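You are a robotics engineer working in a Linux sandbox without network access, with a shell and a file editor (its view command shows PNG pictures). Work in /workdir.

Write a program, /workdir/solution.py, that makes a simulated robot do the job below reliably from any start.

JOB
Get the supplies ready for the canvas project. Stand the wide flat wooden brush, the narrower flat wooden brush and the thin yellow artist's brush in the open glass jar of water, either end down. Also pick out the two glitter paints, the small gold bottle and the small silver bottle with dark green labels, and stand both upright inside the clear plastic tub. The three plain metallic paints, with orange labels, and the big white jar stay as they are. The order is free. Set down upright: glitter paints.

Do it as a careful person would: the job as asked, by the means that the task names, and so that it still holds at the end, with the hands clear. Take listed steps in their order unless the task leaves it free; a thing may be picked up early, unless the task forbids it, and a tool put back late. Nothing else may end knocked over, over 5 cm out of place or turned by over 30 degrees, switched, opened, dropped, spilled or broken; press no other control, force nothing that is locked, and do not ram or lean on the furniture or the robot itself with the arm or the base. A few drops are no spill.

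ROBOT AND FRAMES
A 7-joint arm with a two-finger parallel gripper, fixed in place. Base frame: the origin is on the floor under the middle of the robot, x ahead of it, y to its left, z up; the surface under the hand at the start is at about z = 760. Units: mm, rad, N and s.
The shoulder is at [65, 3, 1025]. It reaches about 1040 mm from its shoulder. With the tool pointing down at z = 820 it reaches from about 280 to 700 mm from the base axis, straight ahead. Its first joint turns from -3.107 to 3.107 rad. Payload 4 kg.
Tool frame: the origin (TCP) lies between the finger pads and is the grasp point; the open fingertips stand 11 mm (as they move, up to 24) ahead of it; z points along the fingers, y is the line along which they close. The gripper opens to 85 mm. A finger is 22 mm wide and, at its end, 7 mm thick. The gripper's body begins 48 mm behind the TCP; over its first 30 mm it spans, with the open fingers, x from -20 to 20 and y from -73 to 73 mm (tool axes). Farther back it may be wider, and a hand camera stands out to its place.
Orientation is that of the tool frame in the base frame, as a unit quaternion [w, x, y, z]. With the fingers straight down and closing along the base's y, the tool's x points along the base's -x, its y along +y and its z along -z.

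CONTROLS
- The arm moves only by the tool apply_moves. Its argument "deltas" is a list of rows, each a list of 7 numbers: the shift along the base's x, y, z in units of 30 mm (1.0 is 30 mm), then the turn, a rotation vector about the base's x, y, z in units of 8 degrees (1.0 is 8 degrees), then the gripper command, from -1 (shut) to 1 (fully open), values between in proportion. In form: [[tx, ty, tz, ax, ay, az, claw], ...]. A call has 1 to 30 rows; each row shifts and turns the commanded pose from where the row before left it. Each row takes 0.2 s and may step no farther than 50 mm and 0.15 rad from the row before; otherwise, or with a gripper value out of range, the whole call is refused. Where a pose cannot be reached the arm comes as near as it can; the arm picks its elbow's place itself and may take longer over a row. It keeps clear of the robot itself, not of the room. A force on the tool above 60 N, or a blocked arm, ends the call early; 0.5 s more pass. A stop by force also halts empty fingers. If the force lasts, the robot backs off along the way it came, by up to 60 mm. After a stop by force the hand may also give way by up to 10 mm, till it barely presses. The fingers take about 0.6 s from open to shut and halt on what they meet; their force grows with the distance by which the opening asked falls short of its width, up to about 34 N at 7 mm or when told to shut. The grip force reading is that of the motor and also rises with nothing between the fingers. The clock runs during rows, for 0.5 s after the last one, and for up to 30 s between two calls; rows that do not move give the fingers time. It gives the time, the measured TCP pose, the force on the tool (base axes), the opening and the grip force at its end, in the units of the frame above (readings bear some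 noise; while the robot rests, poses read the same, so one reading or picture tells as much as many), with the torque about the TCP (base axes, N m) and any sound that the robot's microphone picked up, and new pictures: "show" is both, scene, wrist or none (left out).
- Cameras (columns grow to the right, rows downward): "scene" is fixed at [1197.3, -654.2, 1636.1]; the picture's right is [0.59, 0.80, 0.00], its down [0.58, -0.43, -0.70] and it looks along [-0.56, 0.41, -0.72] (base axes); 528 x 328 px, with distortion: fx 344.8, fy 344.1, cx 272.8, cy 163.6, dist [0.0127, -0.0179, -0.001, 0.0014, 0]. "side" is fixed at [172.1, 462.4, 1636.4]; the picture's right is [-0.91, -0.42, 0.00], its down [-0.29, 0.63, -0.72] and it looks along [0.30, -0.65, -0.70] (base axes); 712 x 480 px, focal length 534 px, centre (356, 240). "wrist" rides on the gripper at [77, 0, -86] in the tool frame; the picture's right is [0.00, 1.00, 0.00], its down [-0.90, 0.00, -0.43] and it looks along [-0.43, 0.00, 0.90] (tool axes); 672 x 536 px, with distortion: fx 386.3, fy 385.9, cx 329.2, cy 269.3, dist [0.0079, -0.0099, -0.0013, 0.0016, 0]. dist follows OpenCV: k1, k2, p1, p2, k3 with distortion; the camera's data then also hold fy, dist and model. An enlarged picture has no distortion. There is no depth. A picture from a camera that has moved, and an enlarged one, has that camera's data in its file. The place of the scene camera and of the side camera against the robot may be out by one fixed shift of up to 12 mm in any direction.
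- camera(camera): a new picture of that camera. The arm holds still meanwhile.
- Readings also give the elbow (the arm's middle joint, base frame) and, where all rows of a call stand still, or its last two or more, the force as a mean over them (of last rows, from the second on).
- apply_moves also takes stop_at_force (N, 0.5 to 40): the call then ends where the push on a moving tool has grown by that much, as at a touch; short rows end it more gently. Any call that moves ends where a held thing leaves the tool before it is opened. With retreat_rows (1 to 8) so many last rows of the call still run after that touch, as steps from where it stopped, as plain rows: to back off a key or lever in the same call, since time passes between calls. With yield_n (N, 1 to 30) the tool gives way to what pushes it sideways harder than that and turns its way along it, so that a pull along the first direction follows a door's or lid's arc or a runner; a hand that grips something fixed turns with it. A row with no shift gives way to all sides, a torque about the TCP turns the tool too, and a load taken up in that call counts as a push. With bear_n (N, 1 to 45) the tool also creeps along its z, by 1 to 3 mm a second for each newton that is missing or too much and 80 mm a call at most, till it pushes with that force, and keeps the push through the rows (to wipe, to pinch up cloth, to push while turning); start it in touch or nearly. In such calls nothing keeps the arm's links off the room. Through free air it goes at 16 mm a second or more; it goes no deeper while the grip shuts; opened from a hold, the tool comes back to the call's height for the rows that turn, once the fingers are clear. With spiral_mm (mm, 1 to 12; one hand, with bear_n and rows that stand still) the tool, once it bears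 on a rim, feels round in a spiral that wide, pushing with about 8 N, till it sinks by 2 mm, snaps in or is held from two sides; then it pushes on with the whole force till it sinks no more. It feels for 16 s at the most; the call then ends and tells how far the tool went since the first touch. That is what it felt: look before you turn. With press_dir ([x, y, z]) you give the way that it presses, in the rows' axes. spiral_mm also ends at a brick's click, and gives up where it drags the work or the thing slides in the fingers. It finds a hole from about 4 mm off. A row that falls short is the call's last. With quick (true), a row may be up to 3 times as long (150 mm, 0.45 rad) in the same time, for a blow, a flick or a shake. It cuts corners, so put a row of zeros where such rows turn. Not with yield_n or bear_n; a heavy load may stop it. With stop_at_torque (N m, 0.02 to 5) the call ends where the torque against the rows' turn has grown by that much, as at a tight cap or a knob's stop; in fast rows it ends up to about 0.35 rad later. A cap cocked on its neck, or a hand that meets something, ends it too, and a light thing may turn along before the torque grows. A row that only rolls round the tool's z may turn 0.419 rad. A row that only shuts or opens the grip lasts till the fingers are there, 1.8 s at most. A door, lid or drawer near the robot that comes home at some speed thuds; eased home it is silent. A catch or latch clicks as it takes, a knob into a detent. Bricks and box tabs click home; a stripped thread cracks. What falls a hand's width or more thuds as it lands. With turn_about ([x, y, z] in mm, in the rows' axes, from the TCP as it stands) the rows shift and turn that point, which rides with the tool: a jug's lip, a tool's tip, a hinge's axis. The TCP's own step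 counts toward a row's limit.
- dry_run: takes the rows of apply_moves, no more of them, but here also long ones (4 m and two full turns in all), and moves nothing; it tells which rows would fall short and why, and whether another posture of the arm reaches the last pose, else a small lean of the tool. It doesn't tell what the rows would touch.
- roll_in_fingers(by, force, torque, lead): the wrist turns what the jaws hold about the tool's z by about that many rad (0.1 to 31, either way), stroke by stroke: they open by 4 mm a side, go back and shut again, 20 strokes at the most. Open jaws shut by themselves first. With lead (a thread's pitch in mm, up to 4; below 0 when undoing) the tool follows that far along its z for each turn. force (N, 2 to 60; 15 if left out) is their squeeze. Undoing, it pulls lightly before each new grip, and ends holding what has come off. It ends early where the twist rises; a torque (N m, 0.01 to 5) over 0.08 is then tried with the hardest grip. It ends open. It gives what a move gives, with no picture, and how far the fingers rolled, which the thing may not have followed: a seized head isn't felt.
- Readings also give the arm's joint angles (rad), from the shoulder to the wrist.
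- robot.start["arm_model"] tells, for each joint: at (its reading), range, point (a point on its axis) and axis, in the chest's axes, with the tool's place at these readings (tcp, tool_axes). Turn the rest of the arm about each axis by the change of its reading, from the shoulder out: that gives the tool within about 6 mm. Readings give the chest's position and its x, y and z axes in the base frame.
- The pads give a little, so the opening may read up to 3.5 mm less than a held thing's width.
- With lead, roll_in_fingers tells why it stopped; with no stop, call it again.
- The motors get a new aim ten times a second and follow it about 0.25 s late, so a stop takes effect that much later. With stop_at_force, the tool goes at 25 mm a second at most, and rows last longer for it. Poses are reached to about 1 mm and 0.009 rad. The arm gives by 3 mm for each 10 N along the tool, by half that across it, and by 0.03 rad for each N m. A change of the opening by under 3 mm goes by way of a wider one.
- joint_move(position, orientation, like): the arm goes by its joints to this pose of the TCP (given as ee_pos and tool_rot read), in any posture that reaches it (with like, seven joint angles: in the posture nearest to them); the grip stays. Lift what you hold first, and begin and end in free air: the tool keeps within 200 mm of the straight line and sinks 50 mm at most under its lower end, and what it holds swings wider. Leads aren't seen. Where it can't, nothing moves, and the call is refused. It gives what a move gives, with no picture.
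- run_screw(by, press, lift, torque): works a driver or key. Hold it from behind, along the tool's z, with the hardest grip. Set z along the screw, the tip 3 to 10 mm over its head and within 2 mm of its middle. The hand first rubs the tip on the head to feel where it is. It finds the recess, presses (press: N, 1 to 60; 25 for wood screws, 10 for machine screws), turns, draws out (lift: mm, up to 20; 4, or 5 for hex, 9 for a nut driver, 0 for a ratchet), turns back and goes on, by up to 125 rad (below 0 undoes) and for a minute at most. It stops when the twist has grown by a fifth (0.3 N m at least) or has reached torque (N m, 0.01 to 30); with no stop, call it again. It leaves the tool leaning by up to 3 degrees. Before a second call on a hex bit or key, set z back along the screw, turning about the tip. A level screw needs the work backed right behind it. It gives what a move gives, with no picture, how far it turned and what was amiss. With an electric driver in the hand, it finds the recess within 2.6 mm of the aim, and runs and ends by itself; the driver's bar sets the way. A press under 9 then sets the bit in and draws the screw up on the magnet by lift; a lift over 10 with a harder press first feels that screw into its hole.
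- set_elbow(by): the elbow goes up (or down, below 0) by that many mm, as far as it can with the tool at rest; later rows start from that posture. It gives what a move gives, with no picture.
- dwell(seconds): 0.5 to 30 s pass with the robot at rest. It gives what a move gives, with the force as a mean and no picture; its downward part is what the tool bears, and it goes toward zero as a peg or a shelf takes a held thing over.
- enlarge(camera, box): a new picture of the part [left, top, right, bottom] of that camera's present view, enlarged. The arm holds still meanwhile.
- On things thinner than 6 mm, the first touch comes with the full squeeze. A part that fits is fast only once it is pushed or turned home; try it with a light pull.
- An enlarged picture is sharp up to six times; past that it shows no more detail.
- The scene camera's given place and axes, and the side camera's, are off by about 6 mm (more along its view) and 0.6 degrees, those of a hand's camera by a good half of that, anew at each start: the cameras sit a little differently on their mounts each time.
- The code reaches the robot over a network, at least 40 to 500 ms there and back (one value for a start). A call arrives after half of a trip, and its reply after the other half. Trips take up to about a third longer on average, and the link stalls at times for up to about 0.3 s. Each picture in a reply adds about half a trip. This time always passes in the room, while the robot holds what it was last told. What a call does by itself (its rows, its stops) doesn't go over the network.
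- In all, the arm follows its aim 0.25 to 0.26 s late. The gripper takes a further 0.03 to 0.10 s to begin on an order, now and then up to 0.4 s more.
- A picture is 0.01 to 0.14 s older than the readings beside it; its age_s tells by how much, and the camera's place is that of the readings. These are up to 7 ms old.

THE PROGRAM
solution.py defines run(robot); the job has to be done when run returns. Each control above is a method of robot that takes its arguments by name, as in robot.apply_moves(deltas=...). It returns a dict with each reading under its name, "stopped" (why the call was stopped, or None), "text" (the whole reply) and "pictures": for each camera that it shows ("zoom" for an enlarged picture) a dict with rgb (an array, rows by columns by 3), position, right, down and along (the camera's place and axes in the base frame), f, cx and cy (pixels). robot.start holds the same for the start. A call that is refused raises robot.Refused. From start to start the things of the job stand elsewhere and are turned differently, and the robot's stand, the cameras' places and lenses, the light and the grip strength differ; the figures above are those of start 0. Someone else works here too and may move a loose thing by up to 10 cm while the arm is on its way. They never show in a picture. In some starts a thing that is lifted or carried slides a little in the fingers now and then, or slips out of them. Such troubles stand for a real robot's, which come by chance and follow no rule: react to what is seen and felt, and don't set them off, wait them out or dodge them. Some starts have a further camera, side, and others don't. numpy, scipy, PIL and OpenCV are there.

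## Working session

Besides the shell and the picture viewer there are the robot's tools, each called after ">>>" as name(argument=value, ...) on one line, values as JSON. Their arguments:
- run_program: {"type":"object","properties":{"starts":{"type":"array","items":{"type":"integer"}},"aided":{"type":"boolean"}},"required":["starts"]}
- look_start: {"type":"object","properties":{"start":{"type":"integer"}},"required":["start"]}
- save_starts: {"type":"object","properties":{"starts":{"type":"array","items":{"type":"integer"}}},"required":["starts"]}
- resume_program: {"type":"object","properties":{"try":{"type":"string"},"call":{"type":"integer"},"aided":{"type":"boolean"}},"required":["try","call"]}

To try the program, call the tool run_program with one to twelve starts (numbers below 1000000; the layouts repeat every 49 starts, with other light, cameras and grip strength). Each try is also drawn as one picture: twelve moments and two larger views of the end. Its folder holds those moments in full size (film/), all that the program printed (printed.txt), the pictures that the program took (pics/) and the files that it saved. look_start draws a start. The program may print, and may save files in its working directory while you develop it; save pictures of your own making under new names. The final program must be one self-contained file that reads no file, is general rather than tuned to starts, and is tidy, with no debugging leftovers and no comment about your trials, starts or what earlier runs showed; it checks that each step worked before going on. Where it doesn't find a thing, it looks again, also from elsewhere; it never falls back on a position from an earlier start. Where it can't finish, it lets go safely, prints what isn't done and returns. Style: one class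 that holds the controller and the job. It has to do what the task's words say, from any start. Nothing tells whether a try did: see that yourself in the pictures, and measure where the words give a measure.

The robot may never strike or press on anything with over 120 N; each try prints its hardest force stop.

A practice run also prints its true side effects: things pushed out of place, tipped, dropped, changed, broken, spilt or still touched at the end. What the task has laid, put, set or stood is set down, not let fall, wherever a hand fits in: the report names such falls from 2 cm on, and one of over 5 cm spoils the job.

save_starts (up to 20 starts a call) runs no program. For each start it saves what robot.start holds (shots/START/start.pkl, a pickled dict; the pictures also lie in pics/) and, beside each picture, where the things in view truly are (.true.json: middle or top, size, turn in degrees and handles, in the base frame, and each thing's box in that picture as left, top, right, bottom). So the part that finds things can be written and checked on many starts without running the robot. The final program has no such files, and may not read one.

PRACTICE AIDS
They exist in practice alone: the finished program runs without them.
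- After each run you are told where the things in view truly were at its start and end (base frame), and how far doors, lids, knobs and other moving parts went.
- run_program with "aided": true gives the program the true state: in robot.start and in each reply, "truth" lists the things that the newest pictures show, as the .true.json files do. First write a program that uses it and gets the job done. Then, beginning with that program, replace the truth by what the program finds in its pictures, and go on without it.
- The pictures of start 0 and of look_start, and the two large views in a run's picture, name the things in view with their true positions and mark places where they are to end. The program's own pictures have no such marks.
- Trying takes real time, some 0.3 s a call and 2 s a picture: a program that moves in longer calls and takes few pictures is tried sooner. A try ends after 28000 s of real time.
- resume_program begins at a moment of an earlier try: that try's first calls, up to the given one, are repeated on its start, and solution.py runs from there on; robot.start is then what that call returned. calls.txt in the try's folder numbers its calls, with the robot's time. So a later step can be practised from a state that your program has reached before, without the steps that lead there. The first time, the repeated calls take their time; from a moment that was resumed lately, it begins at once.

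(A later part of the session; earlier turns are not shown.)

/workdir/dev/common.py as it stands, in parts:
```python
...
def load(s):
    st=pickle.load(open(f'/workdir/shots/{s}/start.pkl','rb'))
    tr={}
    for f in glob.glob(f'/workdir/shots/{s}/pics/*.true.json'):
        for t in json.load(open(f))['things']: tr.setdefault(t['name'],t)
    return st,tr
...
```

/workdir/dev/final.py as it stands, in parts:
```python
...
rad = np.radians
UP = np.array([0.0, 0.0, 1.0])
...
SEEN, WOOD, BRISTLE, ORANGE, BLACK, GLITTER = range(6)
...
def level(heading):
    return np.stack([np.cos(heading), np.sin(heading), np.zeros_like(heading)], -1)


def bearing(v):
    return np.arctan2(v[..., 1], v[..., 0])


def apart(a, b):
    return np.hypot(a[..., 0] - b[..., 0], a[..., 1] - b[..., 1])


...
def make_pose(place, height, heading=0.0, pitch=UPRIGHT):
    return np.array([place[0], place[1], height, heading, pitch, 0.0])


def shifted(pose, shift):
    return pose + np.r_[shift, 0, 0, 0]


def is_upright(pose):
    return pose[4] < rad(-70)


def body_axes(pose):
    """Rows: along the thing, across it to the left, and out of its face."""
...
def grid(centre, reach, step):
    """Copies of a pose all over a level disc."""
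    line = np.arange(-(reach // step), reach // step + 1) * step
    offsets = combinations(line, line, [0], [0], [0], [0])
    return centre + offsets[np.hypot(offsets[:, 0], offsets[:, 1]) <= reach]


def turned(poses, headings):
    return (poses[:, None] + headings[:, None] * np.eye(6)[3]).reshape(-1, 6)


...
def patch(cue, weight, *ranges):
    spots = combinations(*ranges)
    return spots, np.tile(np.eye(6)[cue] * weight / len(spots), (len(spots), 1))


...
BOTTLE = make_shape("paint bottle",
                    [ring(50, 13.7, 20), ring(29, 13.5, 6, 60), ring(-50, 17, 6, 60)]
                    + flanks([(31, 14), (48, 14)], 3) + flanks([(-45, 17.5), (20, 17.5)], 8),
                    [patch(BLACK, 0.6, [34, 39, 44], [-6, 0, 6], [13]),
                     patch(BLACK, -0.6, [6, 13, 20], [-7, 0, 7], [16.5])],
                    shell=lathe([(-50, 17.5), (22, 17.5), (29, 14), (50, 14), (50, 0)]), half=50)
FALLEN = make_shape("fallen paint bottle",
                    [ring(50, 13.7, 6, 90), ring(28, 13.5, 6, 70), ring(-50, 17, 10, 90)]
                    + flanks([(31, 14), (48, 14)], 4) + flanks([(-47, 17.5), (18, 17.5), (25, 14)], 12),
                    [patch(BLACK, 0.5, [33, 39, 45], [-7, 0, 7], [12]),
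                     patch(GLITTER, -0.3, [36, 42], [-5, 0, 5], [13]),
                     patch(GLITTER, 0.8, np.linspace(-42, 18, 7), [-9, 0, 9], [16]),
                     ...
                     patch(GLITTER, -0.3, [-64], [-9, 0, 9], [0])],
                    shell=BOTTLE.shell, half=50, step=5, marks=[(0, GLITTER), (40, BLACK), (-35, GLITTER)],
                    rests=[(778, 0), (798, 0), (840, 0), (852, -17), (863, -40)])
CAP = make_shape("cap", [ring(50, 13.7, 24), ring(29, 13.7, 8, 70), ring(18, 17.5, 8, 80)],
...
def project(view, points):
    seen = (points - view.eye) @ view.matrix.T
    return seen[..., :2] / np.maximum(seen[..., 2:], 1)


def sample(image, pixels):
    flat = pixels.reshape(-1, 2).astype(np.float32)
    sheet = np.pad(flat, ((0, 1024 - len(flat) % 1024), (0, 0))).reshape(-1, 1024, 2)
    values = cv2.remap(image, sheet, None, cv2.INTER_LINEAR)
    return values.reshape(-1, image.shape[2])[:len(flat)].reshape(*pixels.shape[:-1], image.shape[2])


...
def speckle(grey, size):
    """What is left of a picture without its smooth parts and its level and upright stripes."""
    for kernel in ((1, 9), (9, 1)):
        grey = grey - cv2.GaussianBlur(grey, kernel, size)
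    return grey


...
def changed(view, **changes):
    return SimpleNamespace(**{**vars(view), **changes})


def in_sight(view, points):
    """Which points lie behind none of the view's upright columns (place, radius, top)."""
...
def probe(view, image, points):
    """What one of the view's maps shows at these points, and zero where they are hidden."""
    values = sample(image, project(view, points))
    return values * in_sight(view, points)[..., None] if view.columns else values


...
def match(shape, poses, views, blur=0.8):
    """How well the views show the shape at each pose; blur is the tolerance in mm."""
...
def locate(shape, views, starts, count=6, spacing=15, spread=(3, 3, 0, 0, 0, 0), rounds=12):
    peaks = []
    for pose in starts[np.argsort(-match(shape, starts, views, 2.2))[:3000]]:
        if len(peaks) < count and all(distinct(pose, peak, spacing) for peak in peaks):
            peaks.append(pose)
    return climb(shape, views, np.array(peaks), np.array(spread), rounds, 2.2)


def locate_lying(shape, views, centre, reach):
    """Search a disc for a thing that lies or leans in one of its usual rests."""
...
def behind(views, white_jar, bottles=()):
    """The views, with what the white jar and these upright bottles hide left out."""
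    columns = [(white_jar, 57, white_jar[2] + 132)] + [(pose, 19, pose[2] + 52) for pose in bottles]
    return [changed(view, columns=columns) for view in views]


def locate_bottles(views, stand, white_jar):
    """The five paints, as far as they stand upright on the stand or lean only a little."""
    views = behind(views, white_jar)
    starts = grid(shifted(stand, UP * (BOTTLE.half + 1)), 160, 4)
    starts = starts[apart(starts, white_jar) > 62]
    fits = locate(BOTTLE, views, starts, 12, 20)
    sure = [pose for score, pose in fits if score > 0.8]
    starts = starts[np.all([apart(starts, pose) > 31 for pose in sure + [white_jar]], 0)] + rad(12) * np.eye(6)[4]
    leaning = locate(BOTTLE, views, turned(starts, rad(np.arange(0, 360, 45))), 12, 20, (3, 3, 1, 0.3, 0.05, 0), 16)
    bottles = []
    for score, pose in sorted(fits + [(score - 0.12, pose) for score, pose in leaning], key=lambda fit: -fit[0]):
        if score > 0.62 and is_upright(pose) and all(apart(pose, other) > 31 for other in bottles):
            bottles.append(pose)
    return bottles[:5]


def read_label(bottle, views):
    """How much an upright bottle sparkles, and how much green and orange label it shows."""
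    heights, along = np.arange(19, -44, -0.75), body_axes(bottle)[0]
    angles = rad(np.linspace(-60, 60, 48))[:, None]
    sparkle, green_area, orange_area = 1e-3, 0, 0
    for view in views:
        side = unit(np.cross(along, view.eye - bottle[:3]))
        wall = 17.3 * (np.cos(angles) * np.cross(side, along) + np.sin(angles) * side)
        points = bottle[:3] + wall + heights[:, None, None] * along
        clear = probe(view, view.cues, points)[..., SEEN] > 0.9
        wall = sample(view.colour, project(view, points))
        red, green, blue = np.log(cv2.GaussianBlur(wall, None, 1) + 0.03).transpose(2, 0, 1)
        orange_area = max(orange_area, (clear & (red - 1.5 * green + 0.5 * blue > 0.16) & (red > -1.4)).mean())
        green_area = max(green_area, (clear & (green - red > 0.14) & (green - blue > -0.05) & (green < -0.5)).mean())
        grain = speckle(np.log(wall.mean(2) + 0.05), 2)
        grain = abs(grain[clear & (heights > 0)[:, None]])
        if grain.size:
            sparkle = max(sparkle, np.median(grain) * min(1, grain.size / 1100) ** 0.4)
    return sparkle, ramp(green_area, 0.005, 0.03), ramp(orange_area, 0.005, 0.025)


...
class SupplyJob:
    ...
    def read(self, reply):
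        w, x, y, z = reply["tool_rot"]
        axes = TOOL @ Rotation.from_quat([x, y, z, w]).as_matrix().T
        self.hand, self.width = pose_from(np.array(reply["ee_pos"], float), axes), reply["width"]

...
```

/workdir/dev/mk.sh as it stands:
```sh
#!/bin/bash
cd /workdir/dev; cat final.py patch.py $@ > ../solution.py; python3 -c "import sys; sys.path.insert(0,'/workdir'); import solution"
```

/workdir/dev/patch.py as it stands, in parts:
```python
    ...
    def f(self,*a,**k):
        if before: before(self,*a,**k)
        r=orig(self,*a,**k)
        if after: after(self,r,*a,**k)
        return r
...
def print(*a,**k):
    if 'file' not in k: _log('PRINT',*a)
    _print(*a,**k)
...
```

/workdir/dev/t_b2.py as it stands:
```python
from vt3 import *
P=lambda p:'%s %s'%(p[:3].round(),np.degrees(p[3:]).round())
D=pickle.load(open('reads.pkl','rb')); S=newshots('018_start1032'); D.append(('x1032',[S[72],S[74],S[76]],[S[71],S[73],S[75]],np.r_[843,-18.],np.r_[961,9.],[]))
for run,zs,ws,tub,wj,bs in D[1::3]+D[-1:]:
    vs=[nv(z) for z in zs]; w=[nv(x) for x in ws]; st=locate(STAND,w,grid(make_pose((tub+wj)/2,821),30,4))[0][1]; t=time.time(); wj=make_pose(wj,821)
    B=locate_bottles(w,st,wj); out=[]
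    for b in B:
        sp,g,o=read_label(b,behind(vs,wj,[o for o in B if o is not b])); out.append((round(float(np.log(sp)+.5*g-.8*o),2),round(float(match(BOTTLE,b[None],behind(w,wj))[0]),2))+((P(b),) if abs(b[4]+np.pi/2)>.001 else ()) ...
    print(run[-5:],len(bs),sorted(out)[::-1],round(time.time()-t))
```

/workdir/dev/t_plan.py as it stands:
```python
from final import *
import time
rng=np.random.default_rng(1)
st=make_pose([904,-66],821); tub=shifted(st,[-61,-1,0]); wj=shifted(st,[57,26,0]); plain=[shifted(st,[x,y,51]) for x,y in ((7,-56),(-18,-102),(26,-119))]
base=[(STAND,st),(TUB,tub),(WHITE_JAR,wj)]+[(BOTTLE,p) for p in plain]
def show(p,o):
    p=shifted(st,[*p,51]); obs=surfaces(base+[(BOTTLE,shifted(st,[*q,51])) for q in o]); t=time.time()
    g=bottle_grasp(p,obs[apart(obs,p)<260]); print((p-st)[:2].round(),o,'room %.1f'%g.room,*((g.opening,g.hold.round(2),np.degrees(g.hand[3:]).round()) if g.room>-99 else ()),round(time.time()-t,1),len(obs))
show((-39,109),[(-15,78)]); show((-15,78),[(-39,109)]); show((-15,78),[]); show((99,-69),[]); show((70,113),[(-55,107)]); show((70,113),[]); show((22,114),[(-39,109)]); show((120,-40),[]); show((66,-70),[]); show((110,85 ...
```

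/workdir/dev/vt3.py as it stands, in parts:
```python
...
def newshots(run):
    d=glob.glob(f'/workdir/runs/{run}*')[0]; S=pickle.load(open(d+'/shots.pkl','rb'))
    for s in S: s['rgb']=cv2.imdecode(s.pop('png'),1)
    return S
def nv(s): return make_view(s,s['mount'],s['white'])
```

```bash
cd /workdir/dev; python3 - <<'E'
s=open('final.py').read()
old=s[s.index('def locate_bottles('):s.index('def read_label(')]
new='''def locate_bottles(views, stand, white_jar):
    """The five paints, as far as they stand upright on the stand or lean only a little."""
    starts = grid(shifted(stand, UP * (BOTTLE.half + 1)), 160, 4)
    starts = starts[apart(starts, white_jar) > 62]
    fits = locate(BOTTLE, views, starts, 12, 20)
    sure = [pose for score, pose in fits if score > 0.8]
    if len(sure) < 5:
        views = behind(views, white_jar)
        shown = sum(in_sight(view, starts[:, :3]) for view in views) > 1
        starts = starts[np.all([shown] + [apart(starts, pose) > 31 for pose in sure], 0)] + rad(12) * np.eye(6)[4]
        leaning = locate(BOTTLE, views, turned(starts, rad(np.arange(0, 360, 45))), 12, 20, (3, 3, 1, 0.3, 0.05, 0), 16)
        fits += [(min(score - 0.15, 0.8), pose) for score, pose in leaning]
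    bottles = []
    for score, pose in sorted(fits, key=lambda fit: -fit[0]):
        if score > 0.62 and is_upright(pose) and all(apart(pose, other) > 31 for other in bottles):
            bottles.append(pose)
    return bottles[:5]


'''
open('final.py','w').write(s.replace(old,new))
E
sed -i 's/D\[1::3\]+D\[-1:\]/D/' t_b2.py; python3 t_b2.py
```

```text
016 5 [(-2.85, 1.12), (-3.27, 1.07), (-4.68, 0.83), (-5.46, 1.05), (-6.0, 1.21)] 1
016 5 [(-3.05, 1.17), (-4.14, 0.78, '[989.  41. 870.] [ 22. -79.   0.]'), (-4.78, 0.88), (-5.45, 1.02), (-5.93, 1.23)] 4
016 5 [(-3.22, 0.97), (-3.97, 0.78, '[988.  41. 871.] [-15. -72.   0.]'), (-4.72, 0.84), (-5.07, 1.01), (-6.0, 1.22)] 4
t1030 5 [(-3.56, 0.94), (-4.09, 1.0), (-5.54, 1.01), (-6.5, 0.87), (-6.67, 1.15)] 1
t1030 5 [(-3.55, 0.88), (-4.08, 0.92), (-5.37, 0.98), (-5.73, 0.84), (-6.67, 1.17)] 1
t1030 5 [(-3.75, 1.04), (-4.05, 1.1), (-5.43, 0.97), (-5.62, 0.85), (-6.69, 1.18)] 1
t1033 5 [(-3.73, 0.92), (-4.23, 0.94), (-5.11, 0.89), (-5.68, 0.92), (-6.93, 1.11)] 1
t1033 5 [(-3.72, 0.96), (-4.2, 0.95), (-6.0, 0.94), (-6.05, 0.93), (-6.82, 1.13)] 1
t1033 5 [(-3.82, 1.09), (-4.23, 0.95), (-5.35, 0.94), (-5.96, 0.88), (-6.79, 1.12)] 1
t1034 5 [(-2.85, 1.11), (-3.29, 1.05), (-5.04, 0.96), (-5.09, 1.05), (-6.03, 1.26)] 1
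t1034 5 [(-2.86, 1.1), (-3.31, 1.08), (-4.8, 1.05), (-5.26, 0.98), (-6.0, 1.23)] 1
t1034 5 [(-2.9, 1.13), (-3.33, 1.09), (-4.84, 1.08), (-5.22, 0.97), (-5.98, 1.31)] 1
t1036 5 [(-2.92, 1.07), (-3.44, 1.01), (-5.18, 1.02), (-5.36, 1.04), (-6.06, 1.21)] 1
t1036 4 [(-3.15, 1.03), (-4.38, 0.81, '[996.  41. 875.] [145. -71.   0.]'), (-5.0, 1.02), (-5.37, 1.02), (-6.1, 1.22)] 5
t1036 4 [(-3.2, 1.18), (-4.24, 0.78, '[977.  44. 874.] [ 22. -78.   0.]'), (-4.82, 1.07), (-5.43, 0.98), (-6.14, 1.26)] 5
t1031 5 [(-3.73, 1.04), (-4.2, 1.23), (-6.01, 0.98), (-6.39, 1.03), (-6.59, 1.1)] 1
t1031 5 [(-3.9, 1.13), (-4.13, 1.26), (-5.63, 0.94), (-6.48, 0.99), (-6.58, 1.08)] 1
t1031 5 [(-3.91, 1.15), (-4.11, 1.26), (-5.47, 0.95), (-6.35, 1.0), (-6.59, 1.1)] 1
t1032 5 [(-3.76, 0.95), (-4.2, 0.94), (-6.1, 0.94), (-6.67, 1.06), (-6.77, 0.86)] 1
t1032 5 [(-3.74, 0.99), (-4.25, 0.98), (-6.1, 0.94), (-6.65, 0.97), (-6.74, 1.05)] 1
t1032 5 [(-3.77, 0.97), (-4.23, 1.05), (-6.09, 0.99), (-6.67, 0.99), (-6.7, 1.09)] 1
t1041 5 [(-2.82, 1.04), (-3.27, 1.04), (-4.39, 0.85), (-5.47, 1.02), (-5.96, 1.16)] 1
t1041 5 [(-3.05, 0.96), (-3.22, 1.08), (-5.01, 0.87), (-5.07, 1.01), (-5.86, 1.17)] 1
t1041 5 [(-3.06, 0.92), (-3.3, 1.08), (-4.44, 0.92), (-4.96, 0.99), (-5.9, 1.18)] 1
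t1055 5 [(-2.66, 1.07), (-3.11, 1.07), (-5.24, 1.06), (-5.7, 1.2), (-5.72, 0.96)] 1
t1055 5 [(-2.91, 1.11), (-3.07, 1.18), (-4.85, 1.01), (-5.66, 1.01), (-5.68, 1.2)] 1
t1055 4 [(-2.82, 1.09), (-4.22, 0.79, '[ 772. -639.  872.] [116. -75.   0.]'), (-5.26, 0.91), (-5.45, 1.24), (-5.75, 0.97)] 5
x1032 0 [(-3.95, 1.02), (-4.24, 0.96, '[976.  91. 874.] [243. -76.   0.]'), (-5.68, 0.9), (-6.68, 1.06), (-6.68, 1.0)] 5
```

```bash
cd /workdir/dev; cat t_ly.py; cat t_sl.py | head -30; for r in 012_start1029 012_start1034 017_start1036 018_start1055 018_start1032 018_start1031 018_start1041; do echo == $r; grep -n "lying fallen" ../runs/$r/log.txt | sed 's/  */ /g' | cut -c1-170 | head -8; done
```

```text
from vt3 import *
S=newshots('016')
L=open(glob.glob('/workdir/runs/016*')[0]+'/log.txt').read().split('\n')
ids=[int(L[i-1].split()[1]) for i,l in enumerate(L) if 'lying glitter' in l]
P=lambda p:'%s %s'%(p[:3].round(),np.degrees(p[3:5]).round())
def go(vs,c):
    t=time.time(); r=locate_lying(FALLEN,vs,np.array(c),210); print(*['%.2f %s;'%(s,P(p)) for s,p in r],round(time.time()-t,1))
for i in ids[:3]:
    for ks in ((0,1),(0,1,3,5,7)): go([nv(S[i-k]) for k in ks],[858,-20,800])
print('none'); go([nv(S[i]) for i in (32,34,36)],[858,-20,800])
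go([V('012_start1051','end%d'%k) for k in (0,1)],[900,0,800])
for r in RUNS[1:7]: go([V(r,'end%d'%k) for k in (0,1)],[858,-20,800])
exec(open('t_plan.py').read().split('def show')[0])
obs=surfaces(base)
P=lambda p:'%s %s'%(p[:3].round(),np.degrees(p[3:]).round())
for x,y,h in ((822,17,196),(807,-1,209),(807,-1,29),(992,44,7),(992,44,187),(834,42,164),(900,40,60),(870,60,0),(843,-67,30),(843,-67,200),(843,-67,100)):
    pose=make_pose([x,y],838.5,rad(h),0)
    if x==843: pose[2]=852; pose[4]=rad(-15)
    o=obs[apart(obs,pose)<260]; t=time.time(); g=fallen_grasp(pose,o); print((x,y,h),'room %.1f'%g.room,g.hold.round(2) if g.room>-99 else '',round(time.time()-t,1),end=' ')
    if g.room<0:
        a=astride(pose,o); sh=slide_for_room(pose,o); print('| astride %.1f'%a.room,P(a.hand) if a.room>-99 else '',None if sh is None else (sh.round(),round(fallen_grasp(shifted(pose,sh),o).room,1)),round(time.time()-t),end='')
    print()
== 012_start1029
== 012_start1034
== 017_start1036
130: lying fallen paint bottle 1.47 [834.6 41.8 839.7] [164 -3 0]; 1.28 [831.5 45. 837.4] [174 -13 0]; 1.25 [757.7 58. 841.9] [-8 0 0];
184: lying fallen paint bottle 1.78 [822.2 16.8 837.1] [196 1 0]; 1.78 [822.3 16.8 837. ] [196 1 0]; 1.78 [822.2 16.9 837.2] [196 0 0];
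246: lying fallen paint bottle 1.61 [822.4 17. 836.9] [196 0 0]; 1.61 [822.4 16.9 836.9] [196 0 0]; 1.38 [746.4 -4.2 838.1] [16 3 0];
299: lying fallen paint bottle 1.62 [821.9 16.7 837.5] [196 0 0]; 1.62 [822. 16.7 837.4] [196 1 0]; 1.34 [748.6 -6.1 829.8] [18 -7 0];
352: lying fallen paint bottle 1.58 [822.5 16.9 836.7] [196 1 0]; 1.58 [822.5 16.9 836.7] [196 1 0]; 1.15 [818.7 24.6 847.2] [205 6 0];
405: lying fallen paint bottle 1.60 [822.2 17.1 837.1] [195 0 0]; 1.36 [745.6 -3.7 839.5] [15 6 0]; 1.20 [821.3 22.3 852.6] [203 11 0];
445: lying fallen paint bottle 1.58 [822.1 16.9 837.3] [195 0 0]; 1.58 [822.2 17. 837.1] [195 0 0]; 1.16 [744.5 0.8 799.3] [ 16 -12 0];
498: lying fallen paint bottle 1.61 [822.1 17. 837.2] [195 1 0]; 1.61 [822.2 17.1 837. ] [195 1 0]; 1.43 [746. -3.6 840.3] [15 6 0];
== 018_start1055
473: lying fallen paint bottle 1.47 [ 578.3 -605.3 841.3] [216 -3 0]; 0.99 [ 395.4 -693.8 852.5] [329 -9 0]; 0.95 [ 480.2 -716.7 826.7] [139 -8 0];
513: lying fallen paint bottle 1.50 [ 578.3 -605.1 841.4] [216 -3 0]; 0.95 [ 391.5 -691.2 849.9] [319 0 0]; 0.94 [ 764.5 -549.7 840.2] [310 -7 0];
553: lying fallen paint bottle 1.50 [ 578.3 -605.8 840.4] [216 -3 0]; 1.07 [ 394.7 -692.8 867.1] [326 -7 0]; 0.94 [ 768.9 -554.7 835.8] [310 -1 0];
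593: lying fallen paint bottle 1.50 [ 578.1 -605.6 841.1] [216 -2 0]; 1.00 [ 395.4 -694.2 852.4] [329 -9 0]; 0.94 [ 763. -541.5 834.7] [319 2 0];
633: lying fallen paint bottle 1.50 [ 578.2 -605.5 841.6] [216 -2 0]; 0.97 [ 765.1 -545.7 835.5] [314 -3 0]; 0.96 [ 763.1 -540.9 833.8] [319 2 0];
673: lying fallen paint bottle 1.47 [ 578.3 -605.5 841.1] [216 -3 0]; 1.09 [ 396.9 -690.6 870. ] [325 -8 0]; 0.97 [ 763.1 -541.8 834. ] [318 2 0];
713: lying fallen paint bottle 1.49 [ 577.9 -605.8 840.5] [216 -2 0]; 0.98 [ 395.4 -696. 851.2] [333 -12 0]; 0.94 [ 761.5 -537.6 831.1] [320 2 0];
753: lying fallen paint bottle 1.51 [ 578.1 -605.5 841.3] [216 -2 0]; 0.98 [ 395.2 -694.6 852.2] [331 -11 0]; 0.94 [ 480. -716.5 828.4] [139 -9 0];
== 018_start1032
584: lying fallen paint bottle 0.95 [807.7 213.8 850.4] [ 4 -2 0]; 0.92 [809.3 259.3 803.3] [-3 -7 0]; 0.88 [810.9 207.9 842.4] [346 5 0];
595: lying fallen paint bottle 0.95 [ 801. -201.3 873.4] [ 29 -33 0]; 0.95 [821.8 188.3 824.7] [330 -8 0]; 0.95 [ 793.4 -220.8 846.8] [33 -2 0];
606: lying fallen paint bottle 0.98 [520. -36.3 865.5] [88 -7 0]; 0.84 [509.5 185.2 785.4] [216 0 0]; 0.84 [ 523.6 -145.8 841.9] [100 -8 0];
617: lying fallen paint bottle 0.96 [822.4 415.4 843.6] [262 3 0]; 0.94 [883.4 493.1 801.1] [345 16 0]; 0.82 [805.6 206.1 845.2] [ 2 -2 0];
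628: lying fallen paint bottle 1.01 [ 932.8 -491.6 786.6] [174 -12 0]; 0.99 [ 935.5 -497.6 777.9] [169 -5 0]; 0.99 [ 935.7 -497.8 777.7] [169 -5 0];
639: lying fallen paint bottle 0.89 [487.8 45.8 766.4] [81 0 0]; 0.85 [485.4 72.7 797.5] [82 0 0]; 0.85 [480.9 34.6 794.9] [104 6 0];
650: lying fallen paint bottle 1.06 [498.9 -62.2 858.1] [264 -23 0]; 0.99 [ 509.1 -442.5 838. ] [88 9 0]; 0.77 [ 484.1 -120.6 855. ] [252 -20 0];
691: lying fallen paint bottle 0.91 [809.7 210.3 841.4] [15 7 0]; 0.89 [805.5 260.3 802.9] [8 0 0]; 0.87 [823.6 207.9 769. ] [68 8 0];
== 018_start1031
== 018_start1041
1160: lying fallen paint bottle 1.30 [952.4 51.8 849.7] [ 40 -27 0]; 1.28 [949.8 50.7 850.2] [ 40 -27 0]; 1.26 [950.6 54.3 856.7] [ 45 -38 0];
1171: lying fallen paint bottle 1.10 [946.4 48.5 855.6] [ 44 -23 0]; 1.05 [948.7 48.7 862.6] [ 43 -36 0]; 1.03 [947.7 53.1 856.9] [ 47 -36 0];
1182: lying fallen paint bottle 0.93 [516.9 136.7 777.4] [251 3 0]; 0.92 [491.6 -96.5 768.7] [109 -8 0]; 0.91 [531.9 -54.7 861.9] [ 98 -35 0];
1193: lying fallen paint bottle 1.29 [954.7 53.9 848.7] [ 41 -29 0]; 1.28 [958.8 49.4 836.5] [30 -9 0]; 1.22 [949.6 51.9 851.8] [ 45 -36 0];
1204: lying fallen paint bottle 1.30 [ 933. -541.6 780.8] [180 -13 0]; 1.30 [ 932.5 -538. 784.9] [177 -10 0]; 1.26 [ 972.1 -532.1 780.8] [40 -7 0];
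```

```bash
cd /workdir/dev; python3 - <<'E'
s=open('final.py').read()
old=s[s.index('def locate_bottles('):s.index('def read_label(')]
new='''def locate_bottles(views, stand, white_jar):
    """The five paints, as far as they stand upright on the stand."""
    starts = grid(shifted(stand, UP * (BOTTLE.half + 1)), 160, 4)
    bottles = []
    for score, pose in locate(BOTTLE, views, starts[apart(starts, white_jar) > 62], 12, 20):
        if score > 0.62 and all(apart(pose, other) > 31 for other in bottles):
            bottles.append(pose)
    return bottles[:5]


'''
s=s.replace(old,new)
s=s.replace("rests=[(778, 0), (798, 0), (840, 0), (852, -17), (863, -40)]","rests=[(778, 0), (798, 0), (840, 0), (852, -17), (863, -40), (872, -72)]")
open('final.py','w').write(s)
E
cat > mk_fall.py <<'E'
from vt3 import *
import re
D=[]
for run in ('016','017_start1036','018_start1055','018_start1032','018_start1041'):
    S=newshots(run); L=open(glob.glob(f'/workdir/runs/{run}*')[0]+'/log.txt').read().split('\n'); sh=[]; st=None; n=0
    for l in L:
        if l.startswith('   shot'): sh.append(int(l.split()[1]))
        if l.startswith('STAND'):
            a=[np.array([float(x) for x in m.split()]) for m in re.findall(r'\[([^\]]*)\]',l)]; st=(sh[-6::2],a); n+=1; k=0
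        if ('lying fallen' in l or 'lying glitter' in l) and st:
            k+=1; D.append(dict(run=run,n=n,k=k,stand=[S[i] for i in st[0]],a=st[1],down=[S[i] for i in sh[-2:]],ids=sh[-2:],line=re.sub(' +',' ',l)[-120:]))
keep=[]
for d in D:
    ns=sorted({e['n'] for e in D if e['run']==d['run']})
    if d['n'] in ns[:2]: keep.append(d)
pickle.dump(keep,open('fall.pkl','wb')); print([(d['run'][-4:],d['n'],d['k']) for d in keep])
E
python3 mk_fall.py
cat > t_fall.py <<'E'
from vt3 import *
P=lambda p:'%s %s'%(p[:3].round(),np.degrees(p[3:5]).round())
for d in pickle.load(open('fall.pkl','rb')):
    if d['run'].endswith('1032') and d['n']>2: continue
    vs=[nv(s) for s in d['stand']+d['down']]; a=d['a']; wj=make_pose(a[1],821); B=[make_pose(b,872) for b in a[2:]]
    place=np.mean([v.eye for v in vs[-2:]],0); place+=15*level(bearing(place)); t=time.time()
    r=locate_lying(FALLEN,behind(vs,wj,B),place,230)
    print(d['run'][-4:],d['n'],d['k'],place[:2].round(),*['%.2f %s;'%(s,P(p)) for s,p in r[:3]],round(time.time()-t))
E
python3 t_fall.py | sed 's/  */ /g'
```

```text
[('016', 2, 1), ('016', 3, 1), ('1036', 2, 1), ('1036', 3, 1), ('1055', 3, 1), ('1055', 4, 1), ('1032', 5, 1), ('1032', 5, 2), ('1032', 5, 3), ('1032', 5, 4), ('1032', 5, 5), ('1032', 5, 6), ('1032', 5, 7), ('1032', 6, 1), ('1032', 6, 2), ('1032', 6, 3), ('1032', 6, 4), ('1032', 6, 5), ('1032', 6, 6), ('1032', 6, 7), ('1041', 4, 1), ('1041', 4, 2), ('1041', 4, 3), ('1041', 4, 4), ('1041', 4, 5)]
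016 2 1 [860. 52.] 1.43 [808. -1. 837.] [210. -1.]; 1.39 [1044. 11. 832.] [84. 1.]; 1.38 [1036. 28. 836.] [91. -9.]; 9
016 3 1 [857. -68.] 1.51 [807. -1. 839.] [208. -2.]; 1.44 [1080. -13. 769.] [357. -3.]; 1.39 [1070. -54. 874.] [-10. -73.]; 9
1036 2 1 [849. -73.] 1.77 [835. 42. 840.] [164. -3.]; 1.36 [1067. -57. 869.] [ -3. -66.]; 1.34 [1020. 29. 855.] [116. -39.]; 20
1036 3 1 [810. 46.] 1.78 [822. 17. 837.] [196. 1.]; 1.78 [822. 17. 837.] [196. 1.]; 1.42 [746. -2. 837.] [12. -1.]; 17
1055 3 1 [ 566. -586.] 1.61 [ 578. -605. 841.] [216. -3.]; 1.36 [ 771. -663. 860.] [ 64. -38.]; 1.33 [ 721. -759. 853.] [217. -40.]; 22
1055 4 1 [ 566. -587.] 1.48 [ 580. -608. 841.] [211. -3.]; 1.37 [ 544. -773. 877.] [192. -58.]; 1.36 [ 545. -758. 870.] [263. -36.]; 21
1041 4 1 [844. 7.] 1.67 [961. 47. 837.] [31. 3.]; 1.51 [952. 47. 847.] [ 40. -18.]; 1.46 [952. 51. 848.] [ 42. -32.]; 25
1041 4 2 [868. -65.] 1.46 [957. 47. 840.] [ 37. -14.]; 1.38 [1021. 25. 852.] [ 98. -20.]; 1.37 [955. 51. 851.] [ 49. -33.]; 28
1041 4 3 [659. -49.] 1.14 [544. 105. 874.] [273. -12.]; 0.98 [524. -67. 844.] [102. -22.]; 0.95 [520. -58. 847.] [103. -28.]; 16
1041 4 4 [843. 202.] 1.68 [957. 47. 841.] [33. -4.]; 1.42 [953. 51. 848.] [ 38. -23.]; 1.32 [962. 53. 844.] [ 53. -24.]; 23
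1041 4 5 [ 801. -324.] 1.39 [ 677. -480. 808.] [76. -5.]; 1.38 [ 659. -491. 773.] [89. 5.]; 1.29 [ 713. -474. 841.] [12. -3.]; 18
```

```bash
cd /workdir/dev; cat > t_fall.py <<'E'
from vt3 import *
P=lambda p:'%s %s'%(p[:3].round(),np.degrees(p[3:5]).round())
BARE=changed(FALLEN,weights=FALLEN.weights*0)
out=[]
for d in pickle.load(open('fall.pkl','rb')):
    if d['run'].endswith('1032') and d['n']>5: continue
    vs=[nv(s) for s in d['stand']+d['down']]; a=d['a']; wj=make_pose(a[1],821); B=[make_pose(b,872) for b in a[2:]]
    place=np.mean([v.eye for v in vs[-2:]],0); place+=15*level(bearing(place)); t=time.time()
    m=behind(vs,wj,B); r=locate_lying(FALLEN,m,place,230); k=[]
    for s,p in r:
        if all(apart(p,o)>20 for o in k):
            k.append(p); f=lambda sh,v:'%.2f'%match(sh,p[None],v)[0]
            print(d['run'][-4:],d['n'],d['k'],P(p),'masked',f(FALLEN,m),f(BARE,m),'plain',f(FALLEN,vs),f(BARE,vs),'down masked',f(FALLEN,m[-2:]),f(BARE,m[-2:]),'each',*[f(FALLEN,[v]) for v in m])
E
python3 t_fall.py | sed 's/  */ /g'
```

```text
016 2 1 [808. -1. 837.] [210. -1.] masked 1.48 0.72 plain 1.48 0.72 down masked 1.33 0.69 each 1.39 1.33 1.88 1.12 1.23
016 2 1 [1044. 11. 832.] [84. 1.] masked 1.39 0.03 plain 0.58 0.02 down masked 1.34 0.03 each 0.00 0.23 1.28 1.21 0.47
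016 2 1 [1020. 26. 854.] [ 89. -11.] masked 1.35 0.07 plain 0.58 0.04 down masked 1.27 0.06 each 0.00 0.74 1.28 1.17 0.73
016 3 1 [807. -1. 839.] [208. -2.] masked 1.56 0.69 plain 1.56 0.69 down masked 1.42 0.60 each 1.33 1.40 2.03 1.43 1.28
016 3 1 [1080. -13. 769.] [357. -3.] masked 1.44 0.20 plain 0.34 0.19 down masked 0.00 0.00 each 0.00 0.00 1.44 0.00 0.00
016 3 1 [1070. -54. 874.] [-10. -73.] masked 1.39 0.05 plain 0.51 0.05 down masked 0.04 0.04 each 0.89 0.73 0.39 0.00 0.04
016 3 1 [1063. 21. 804.] [99. -6.] masked 1.37 0.07 plain 0.51 0.07 down masked 0.87 0.00 each 0.00 0.16 1.32 0.87 0.00
016 3 1 [1022. 28. 857.] [109. -33.] masked 1.36 0.07 plain 0.46 0.03 down masked 0.93 0.04 each 0.00 0.70 1.28 0.93 0.00
1036 2 1 [835. 42. 840.] [164. -3.] masked 1.78 0.71 plain 1.47 0.71 down masked 1.76 0.73 each 1.60 1.86 1.92 2.11 1.41
1036 2 1 [1067. -57. 869.] [ -3. -66.] masked 1.36 0.07 plain 0.37 0.02 down masked 0.01 0.01 each 0.88 0.76 0.28 0.00 0.01
1036 2 1 [1020. 29. 855.] [116. -39.] masked 1.35 0.10 plain 0.44 0.01 down masked 1.00 0.12 each 0.00 0.66 1.29 1.00 0.00
1036 3 1 [822. 17. 837.] [196. 1.] masked 1.84 0.84 plain 1.84 0.84 down masked 1.96 0.96 each 1.13 1.88 2.04 2.00 1.93
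1036 3 1 [746. -2. 837.] [12. -1.] masked 1.46 0.54 plain 1.46 0.54 down masked 1.35 0.48 each -0.02 1.20 1.00 1.13 1.16
1036 3 1 [1011. 7. 857.] [ 63. -71.] masked 1.35 0.25 plain 0.30 0.12 down masked 0.26 0.09 each 0.00 0.00 1.12 0.26 0.00
1036 3 1 [1029. 23. 853.] [122. -44.] masked 1.34 0.09 plain 0.45 0.07 down masked 0.00 0.00 each 0.00 0.24 1.31 0.00 0.00
1055 3 1 [ 578. -605. 841.] [216. -3.] masked 1.64 0.70 plain 1.49 0.69 down masked 1.70 0.70 each 1.71 1.61 1.46 1.65 1.74
1055 3 1 [ 771. -663. 860.] [ 64. -38.] masked 1.36 0.07 plain 0.41 0.01 down masked -0.02 0.02 each 0.00 0.75 1.30 -0.02 0.00
1055 3 1 [ 721. -759. 853.] [217. -40.] masked 1.33 0.08 plain 0.44 0.09 down masked 0.00 0.00 each 1.04 0.42 0.00 0.00 0.00
1055 4 1 [ 580. -608. 841.] [211. -3.] masked 1.51 0.51 plain 1.31 0.48 down masked 1.66 0.57 each 1.48 1.43 1.35 1.64 1.67
1055 4 1 [ 544. -773. 877.] [192. -58.] masked 1.36 -0.01 plain 0.53 0.00 down masked 0.81 -0.04 each 0.82 0.71 0.75 0.00 0.81
1055 4 1 [ 783. -661. 847.] [67. -5.] masked 1.30 0.10 plain 0.40 0.03 down masked 0.40 0.09 each 0.00 0.69 1.22 0.40 0.00
1032 5 1 [1047. -50. 841.] [286. -14.] masked 1.25 0.12 plain 0.37 0.02 down masked 0.72 0.01 each 1.08 0.74 0.00 0.00 0.72
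1032 5 1 [1052. -30. 844.] [327. -6.] masked 1.23 0.01 plain 0.36 -0.03 down masked 0.49 0.01 each 0.87 0.73 0.00 0.00 0.49
1032 5 2 [1081. 33. 847.] [354. -12.] masked 1.33 0.16 plain 0.45 0.06 down masked 0.00 0.00 each 0.23 0.78 0.79 0.00 0.00
1032 5 2 [805. 197. 851.] [340. -18.] masked 1.03 0.10 plain 1.03 0.10 down masked 0.14 -0.02 each 0.75 0.88 0.19 0.14 0.00
1032 5 2 [ 800. -213. 846.] [41. -0.] masked 0.97 0.11 plain 0.97 0.11 down masked 0.22 -0.00 each 0.63 0.63 0.71 0.00 0.22
1032 5 3 [522. -40. 847.] [ 84. -43.] masked 1.00 0.26 plain 1.00 0.26 down masked 1.00 0.26 each 0.00 0.00 0.00 0.92 0.74
1032 5 3 [ 495. -157. 774.] [ 94. -17.] masked 0.79 0.18 plain 0.79 0.18 down masked 0.79 0.18 each 0.00 0.00 0.00 0.00 0.79
1032 5 3 [ 782. -205. 859.] [ 52. -12.] masked 0.77 0.13 plain 0.77 0.13 down masked 0.58 0.06 each 0.33 0.16 0.76 0.00 0.58
1032 5 3 [493. -21. 772.] [104. 3.] masked 0.72 0.12 plain 0.72 0.12 down masked 0.72 0.12 each 0.00 0.00 0.00 0.79 0.66
1032 5 4 [823. 424. 838.] [264. 1.] masked 0.98 0.20 plain 0.98 0.20 down masked 0.79 0.05 each 1.32 0.00 0.00 0.56 0.72
1032 5 4 [786. 389. 845.] [266. -16.] masked 0.86 0.18 plain 0.86 0.18 down masked 0.72 -0.01 each 0.48 0.00 0.00 0.52 0.67
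1032 5 4 [859. 462. 863.] [333. 0.] masked 0.86 0.31 plain 0.86 0.31 down masked 0.86 0.22 each 0.80 0.00 0.00 0.86 0.00
1032 5 4 [838. 454. 841.] [217. -18.] masked 0.85 0.29 plain 0.85 0.29 down masked 0.83 0.23 each 0.88 0.00 0.00 0.83 0.00
1032 5 4 [805. 207. 842.] [3. 2.] masked 0.84 0.13 plain 0.84 0.13 down masked 0.82 0.21 each 0.70 0.84 0.00 0.75 0.77
1032 5 5 [ 960. -176. 835.] [258. 7.] masked 0.99 0.11 plain 0.61 0.04 down masked 0.96 0.09 each 0.54 0.88 0.00 0.85 0.93
1032 5 5 [ 929. -483. 785.] [165. 3.] masked 0.91 0.19 plain 0.91 0.19 down masked 0.90 0.19 each 0.00 0.00 0.95 1.03 0.77
1032 5 5 [ 984. -153. 847.] [ 18. -24.] masked 0.90 0.11 plain 0.61 0.09 down masked 0.76 0.18 each 0.70 0.84 0.68 0.82 0.20
1032 5 6 [480. 35. 790.] [87. 20.] masked 0.98 0.18 plain 0.98 0.18 down masked 0.98 0.18 each 0.00 0.00 0.00 0.98 0.83
1032 5 6 [498. 69. 798.] [101. 9.] masked 0.76 0.14 plain 0.76 0.14 down masked 0.76 0.14 each 0.00 0.00 0.00 0.82 0.71
1032 5 6 [497. 95. 843.] [101. 6.] masked 0.80 0.22 plain 0.80 0.22 down masked 0.80 0.22 each 0.00 0.00 0.00 0.99 0.65
1032 5 6 [528. 283. 770.] [88. -5.] masked 0.74 0.15 plain 0.74 0.15 down masked 0.74 0.15 each 0.00 0.00 0.00 0.53 0.95
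1032 5 6 [707. 294. 801.] [128. -6.] masked 0.74 0.08 plain 0.74 0.08 down masked 0.82 0.10 each 0.12 0.00 0.00 0.88 0.75
1032 5 7 [ 508. -432. 846.] [87. 7.] masked 0.97 0.13 plain 0.97 0.13 down masked 0.97 0.13 each 0.00 0.00 0.00 0.93 0.64
1032 5 7 [495. -86. 829.] [243. 2.] masked 0.97 0.21 plain 0.97 0.21 down masked 0.97 0.21 each 0.00 0.00 0.00 0.85 0.97
1032 5 7 [ 498. -373. 794.] [245. -3.] masked 0.70 0.15 plain 0.70 0.15 down masked 0.70 0.15 each 0.00 0.00 0.00 0.69 0.71
1041 4 1 [961. 47. 837.] [31. 3.] masked 1.67 0.59 plain 1.27 0.45 down masked 1.83 0.69 each 0.29 1.48 2.07 1.91 1.65
1041 4 1 [1060. -55. 874.] [ 15. -42.] masked 1.36 0.05 plain 0.43 0.05 down masked 0.00 0.00 each 0.91 0.72 0.48 0.00 0.00
1041 4 1 [1015. 38. 844.] [107. 6.] masked 1.33 0.24 plain 0.68 0.15 down masked 1.45 0.30 each 0.04 0.82 1.16 1.34 0.77
1041 4 2 [957. 47. 840.] [ 37. -14.] masked 1.48 0.48 plain 0.99 0.34 down masked 1.23 0.34 each 0.59 1.67 2.00 1.58 -0.09
1041 4 2 [1021. 25. 852.] [ 98. -20.] masked 1.39 0.10 plain 0.37 0.01 down masked 0.98 0.07 each 0.00 0.63 1.36 0.98 0.00
1041 4 3 [544. 105. 874.] [273. -12.] masked 1.19 0.21 plain 1.19 0.21 down masked 1.19 0.21 each 0.00 0.00 0.00 1.19 0.00
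1041 4 3 [524. -67. 844.] [102. -22.] masked 1.00 0.11 plain 1.00 0.11 down masked 1.00 0.11 each 0.00 0.00 0.00 0.75 0.82
1041 4 3 [ 838. -188. 868.] [161. -34.] masked 0.94 0.33 plain 0.68 0.30 down masked 0.27 0.27 each 0.76 0.46 1.20 0.04 0.23
1041 4 4 [957. 47. 841.] [33. -4.] masked 1.70 0.70 plain 1.36 0.60 down masked 1.83 0.81 each 0.70 1.61 1.91 1.29 1.81
1041 4 5 [ 677. -480. 808.] [76. -5.] masked 1.41 0.20 plain 1.41 0.20 down masked 1.41 0.20 each 0.00 0.00 0.00 0.85 1.00
1041 4 5 [ 659. -491. 773.] [89. 5.] masked 1.38 0.21 plain 1.38 0.21 down masked 1.38 0.21 each 0.00 0.00 0.00 0.87 1.13
1041 4 5 [ 713. -474. 841.] [12. -3.] masked 1.31 0.16 plain 1.31 0.16 down masked 1.20 0.19 each 0.00 0.00 0.76 0.70 0.87
1041 4 5 [ 624. -450. 770.] [351. 6.] masked 1.28 0.18 plain 1.28 0.18 down masked 1.29 0.19 each 0.00 0.00 -0.01 0.86 1.02
1041 4 5 [ 692. -505. 793.] [56. 4.] masked 1.25 0.09 plain 1.25 0.09 down masked 1.16 0.11 each 0.00 0.00 0.47 0.81 0.95
```

```bash
cd /workdir/dev; python3 - <<'E'
s=open('final.py').read()
old=s[s.index('                    [patch(BLACK, 0.5, [33, 39, 45]'):s.index('                    shell=BOTTLE.shell, half=50, step=5')]
new='''                    [patch(BLACK, 0.25, [33, 39, 45], [-7, 0, 7], [12]),
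                     patch(GLITTER, -0.15, [36, 42], [-5, 0, 5], [13]),
                     patch(GLITTER, 0.4, np.linspace(-42, 18, 7), [-9, 0, 9], [16]),
                     patch(GLITTER, -0.2, np.linspace(-42, 18, 5), [-26, 26], [0]),
                     patch(GLITTER, -0.15, [-64], [-9, 0, 9], [0])],
'''
open('final.py','w').write(s.replace(old,new))
E
cat > t_x.py <<'E'
from vt3 import *
P=lambda p:'%s %s'%(p[:3].round(),np.degrees(p[3:5]).round())
D=[d for d in pickle.load(open('fall.pkl','rb')) if d['run'].endswith('1032')]
d=D[0]; print(d['ids'],d['a'])
vs=[nv(s) for s in d['stand']+d['down']]; a=d['a']; wj=make_pose(a[1],821); B=[make_pose(b,872) for b in a[2:]]
m=behind(vs,wj,B); p=make_pose([976,91],874,rad(243),rad(-76))
print([round(float(match(FALLEN,p[None],[v])[0]),2) for v in m],match(FALLEN,p[None],m))
for off,cue in FALLEN.marks: print(off,[probe(v,v.cues,(p[:3]+off*body_axes(p)[0])[None])[0][[0,cue]].round(2) for v in m])
for s,q in locate_lying(FALLEN,m,np.r_[904,-17,800.],230): print('%.2f'%s,P(q))
E
python3 t_x.py
```

```text
[77, 78] [array([842.9, -17.7]), array([960.7,   8.9]), array([867., -18.]), array([910., -73.]), array([ 929., -136.]), array([ 885., -119.])]
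[0.19, 0.36, 1.0, 1.0, 0.49] [0.80204011]
0 [array([0., 0.], dtype=float32), array([1., 0.], dtype=float32), array([1.  , 0.42], dtype=float32), array([1.  , 0.27], dtype=float32), array([1., 0.], dtype=float32)]
40 [array([0., 0.], dtype=float32), array([1.  , 0.56], dtype=float32), array([1.  , 0.79], dtype=float32), array([1., 1.], dtype=float32), array([1., 0.], dtype=float32)]
-35 [array([0., 0.], dtype=float32), array([1. , 0.1], dtype=float32), array([1.  , 0.09], dtype=float32), array([1., 0.], dtype=float32), array([1.  , 0.19], dtype=float32)]
0.68 [1043.  -52.  846.] [282. -15.]
0.65 [ 824. -191.  804.] [324.  -3.]
0.64 [1067.    3.  775.] [122.  -9.]
0.63 [1050.  -57.  842.] [299.  -2.]
0.62 [1026.  -50.  873.] [277. -42.]
```

```bash
cd /workdir/dev; cat > t_x.py <<'E'
from vt3 import *
D=[d for d in pickle.load(open('fall.pkl','rb')) if d['run'].endswith('1032')]
d=D[0]; S=newshots('018_start1031')
vs=[nv(d['stand'][2]),nv(d['down'][0]),nv(S[5])]
top=np.hstack([v.rgb[:400,50:620] for v in vs]).astype(np.uint8)
def g(v):
    gr=cv2.medianBlur(np.uint8(np.minimum(3000*abs(speckle(v.colour.mean(2),1.5)),255)),7)/3000
    return cv2.applyColorMap(np.uint8(255*np.clip(gr/0.01,0,1)),cv2.COLORMAP_TURBO)[:400,50:620,::-1]
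cv2.imwrite('a.png',np.vstack([top,np.hstack([g(v) for v in vs])])[...,::-1])
E
python3 t_x.py
```

```text
(no output)
```

View /workdir/dev/a.png

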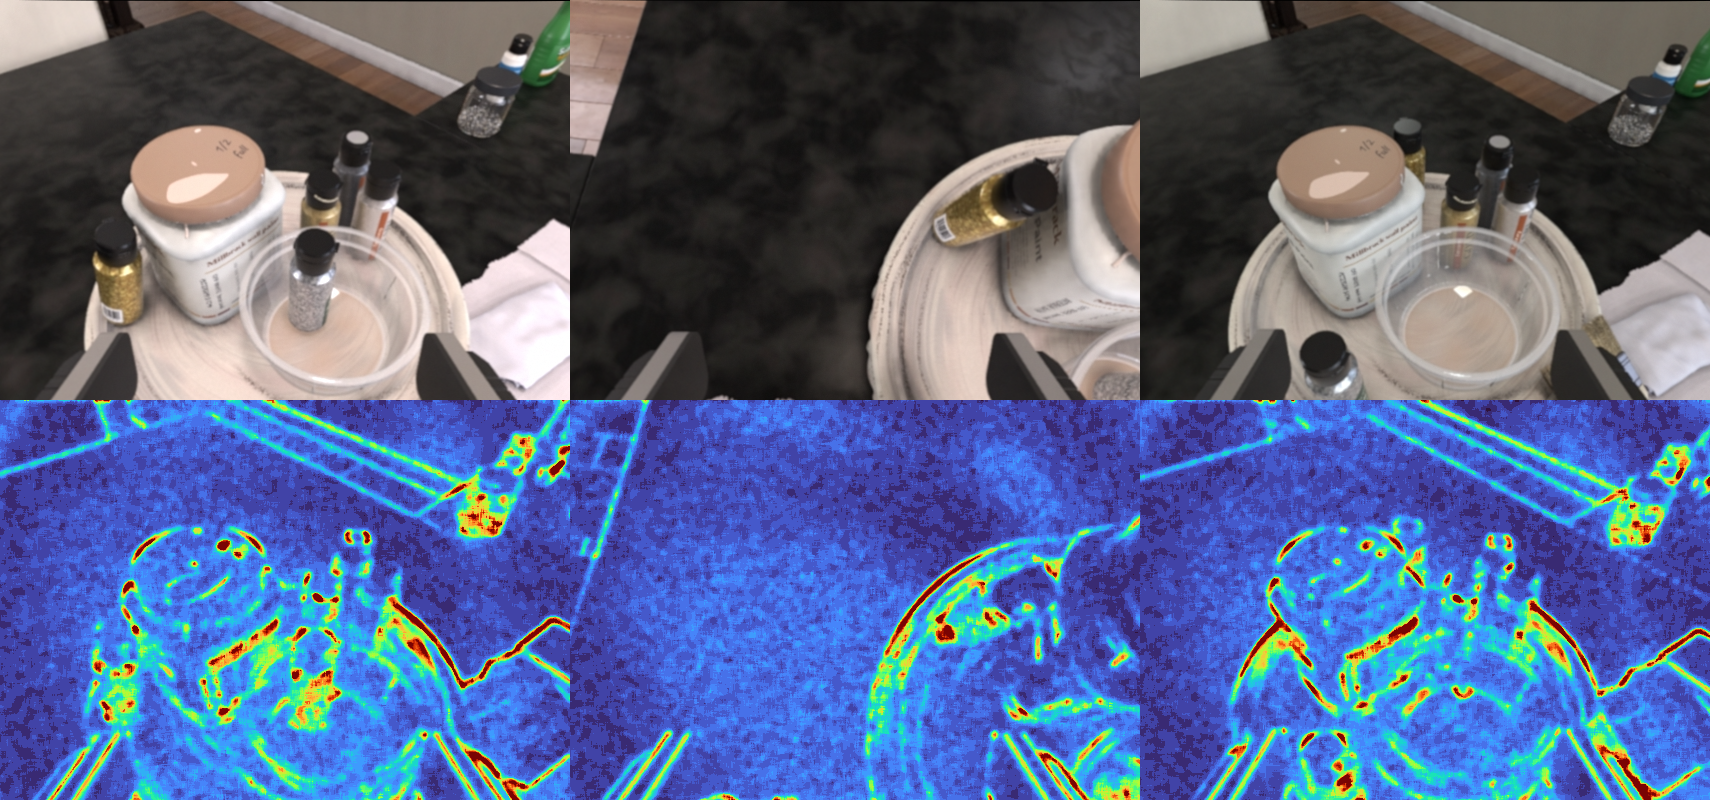

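```bash
cd /workdir/dev; cat > t_x.py <<'E'
from vt3 import *
T={'016':make_pose([807,-1],838,rad(209),0),'017_start1036':make_pose([835,42],840,rad(164),0),'018_start1055':make_pose([578,-605],841,rad(216),0),'018_start1032':make_pose([976,91],874,rad(243),rad(-76)),'018_start1041':make_pose([959,47],839,rad(32),0)}
seen=set()
for d in pickle.load(open('fall.pkl','rb')):
    if d['run'] in seen: continue
    seen.add(d['run']); p=T[d['run']]; o=[]
    for s in d['stand'][1:]+d['down']:
        v=nv(s); gr=cv2.medianBlur(np.uint8(np.minimum(3000*abs(speckle(v.colour.mean(2),1.5)),255)),7).astype(np.float32)
        b=sample(gr[...,None],project(v,p[:3]+np.arange(-35,16,10)[:,None]*body_axes(p)[0]))[:,0]
        o.append('%d/%d/%d: %s'%(*np.percentile(gr,[50,80,95]),b.round().astype(int)))
    print(d['run'],*o,sep=' | ')
E
python3 t_x.py
```

```text
016 | 3/12/39: [57 59 88 46 46 46] | 5/15/47: [45 49 46 71 41 29] | 4/10/43: [41 50 20 49 30 32] | 4/16/45: [77 47 93 33 20 41]
017_start1036 | 3/12/37: [45 31 21 29 29 14] | 4/13/43: [181  44  49  33  33  30] | 4/14/42: [67 44 56 50 44 32] | 4/13/37: [24 28 31 15 23 37]
018_start1055 | 5/15/51: [44 45 66 81 29 64] | 6/17/57: [ 55  79  69 157  68  68] | 6/19/56: [31 26 46 78 50 44] | 6/18/52: [39 55 55 87 48 33]
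018_start1032 | 3/6/17: [14 16 15 11 12 13] | 3/7/17: [14 10 15 10 21  4] | 3/5/12: [11 12  8  7 10  2] | 3/5/14: [16  6  6  9  6  4]
018_start1041 | 3/15/46: [ 59  61 140  83  17  54] | 4/15/49: [28 61 25 34 32 43] | 4/13/46: [56 66 51 42 36 32] | 4/17/48: [32 34 38 84 24 36]
```

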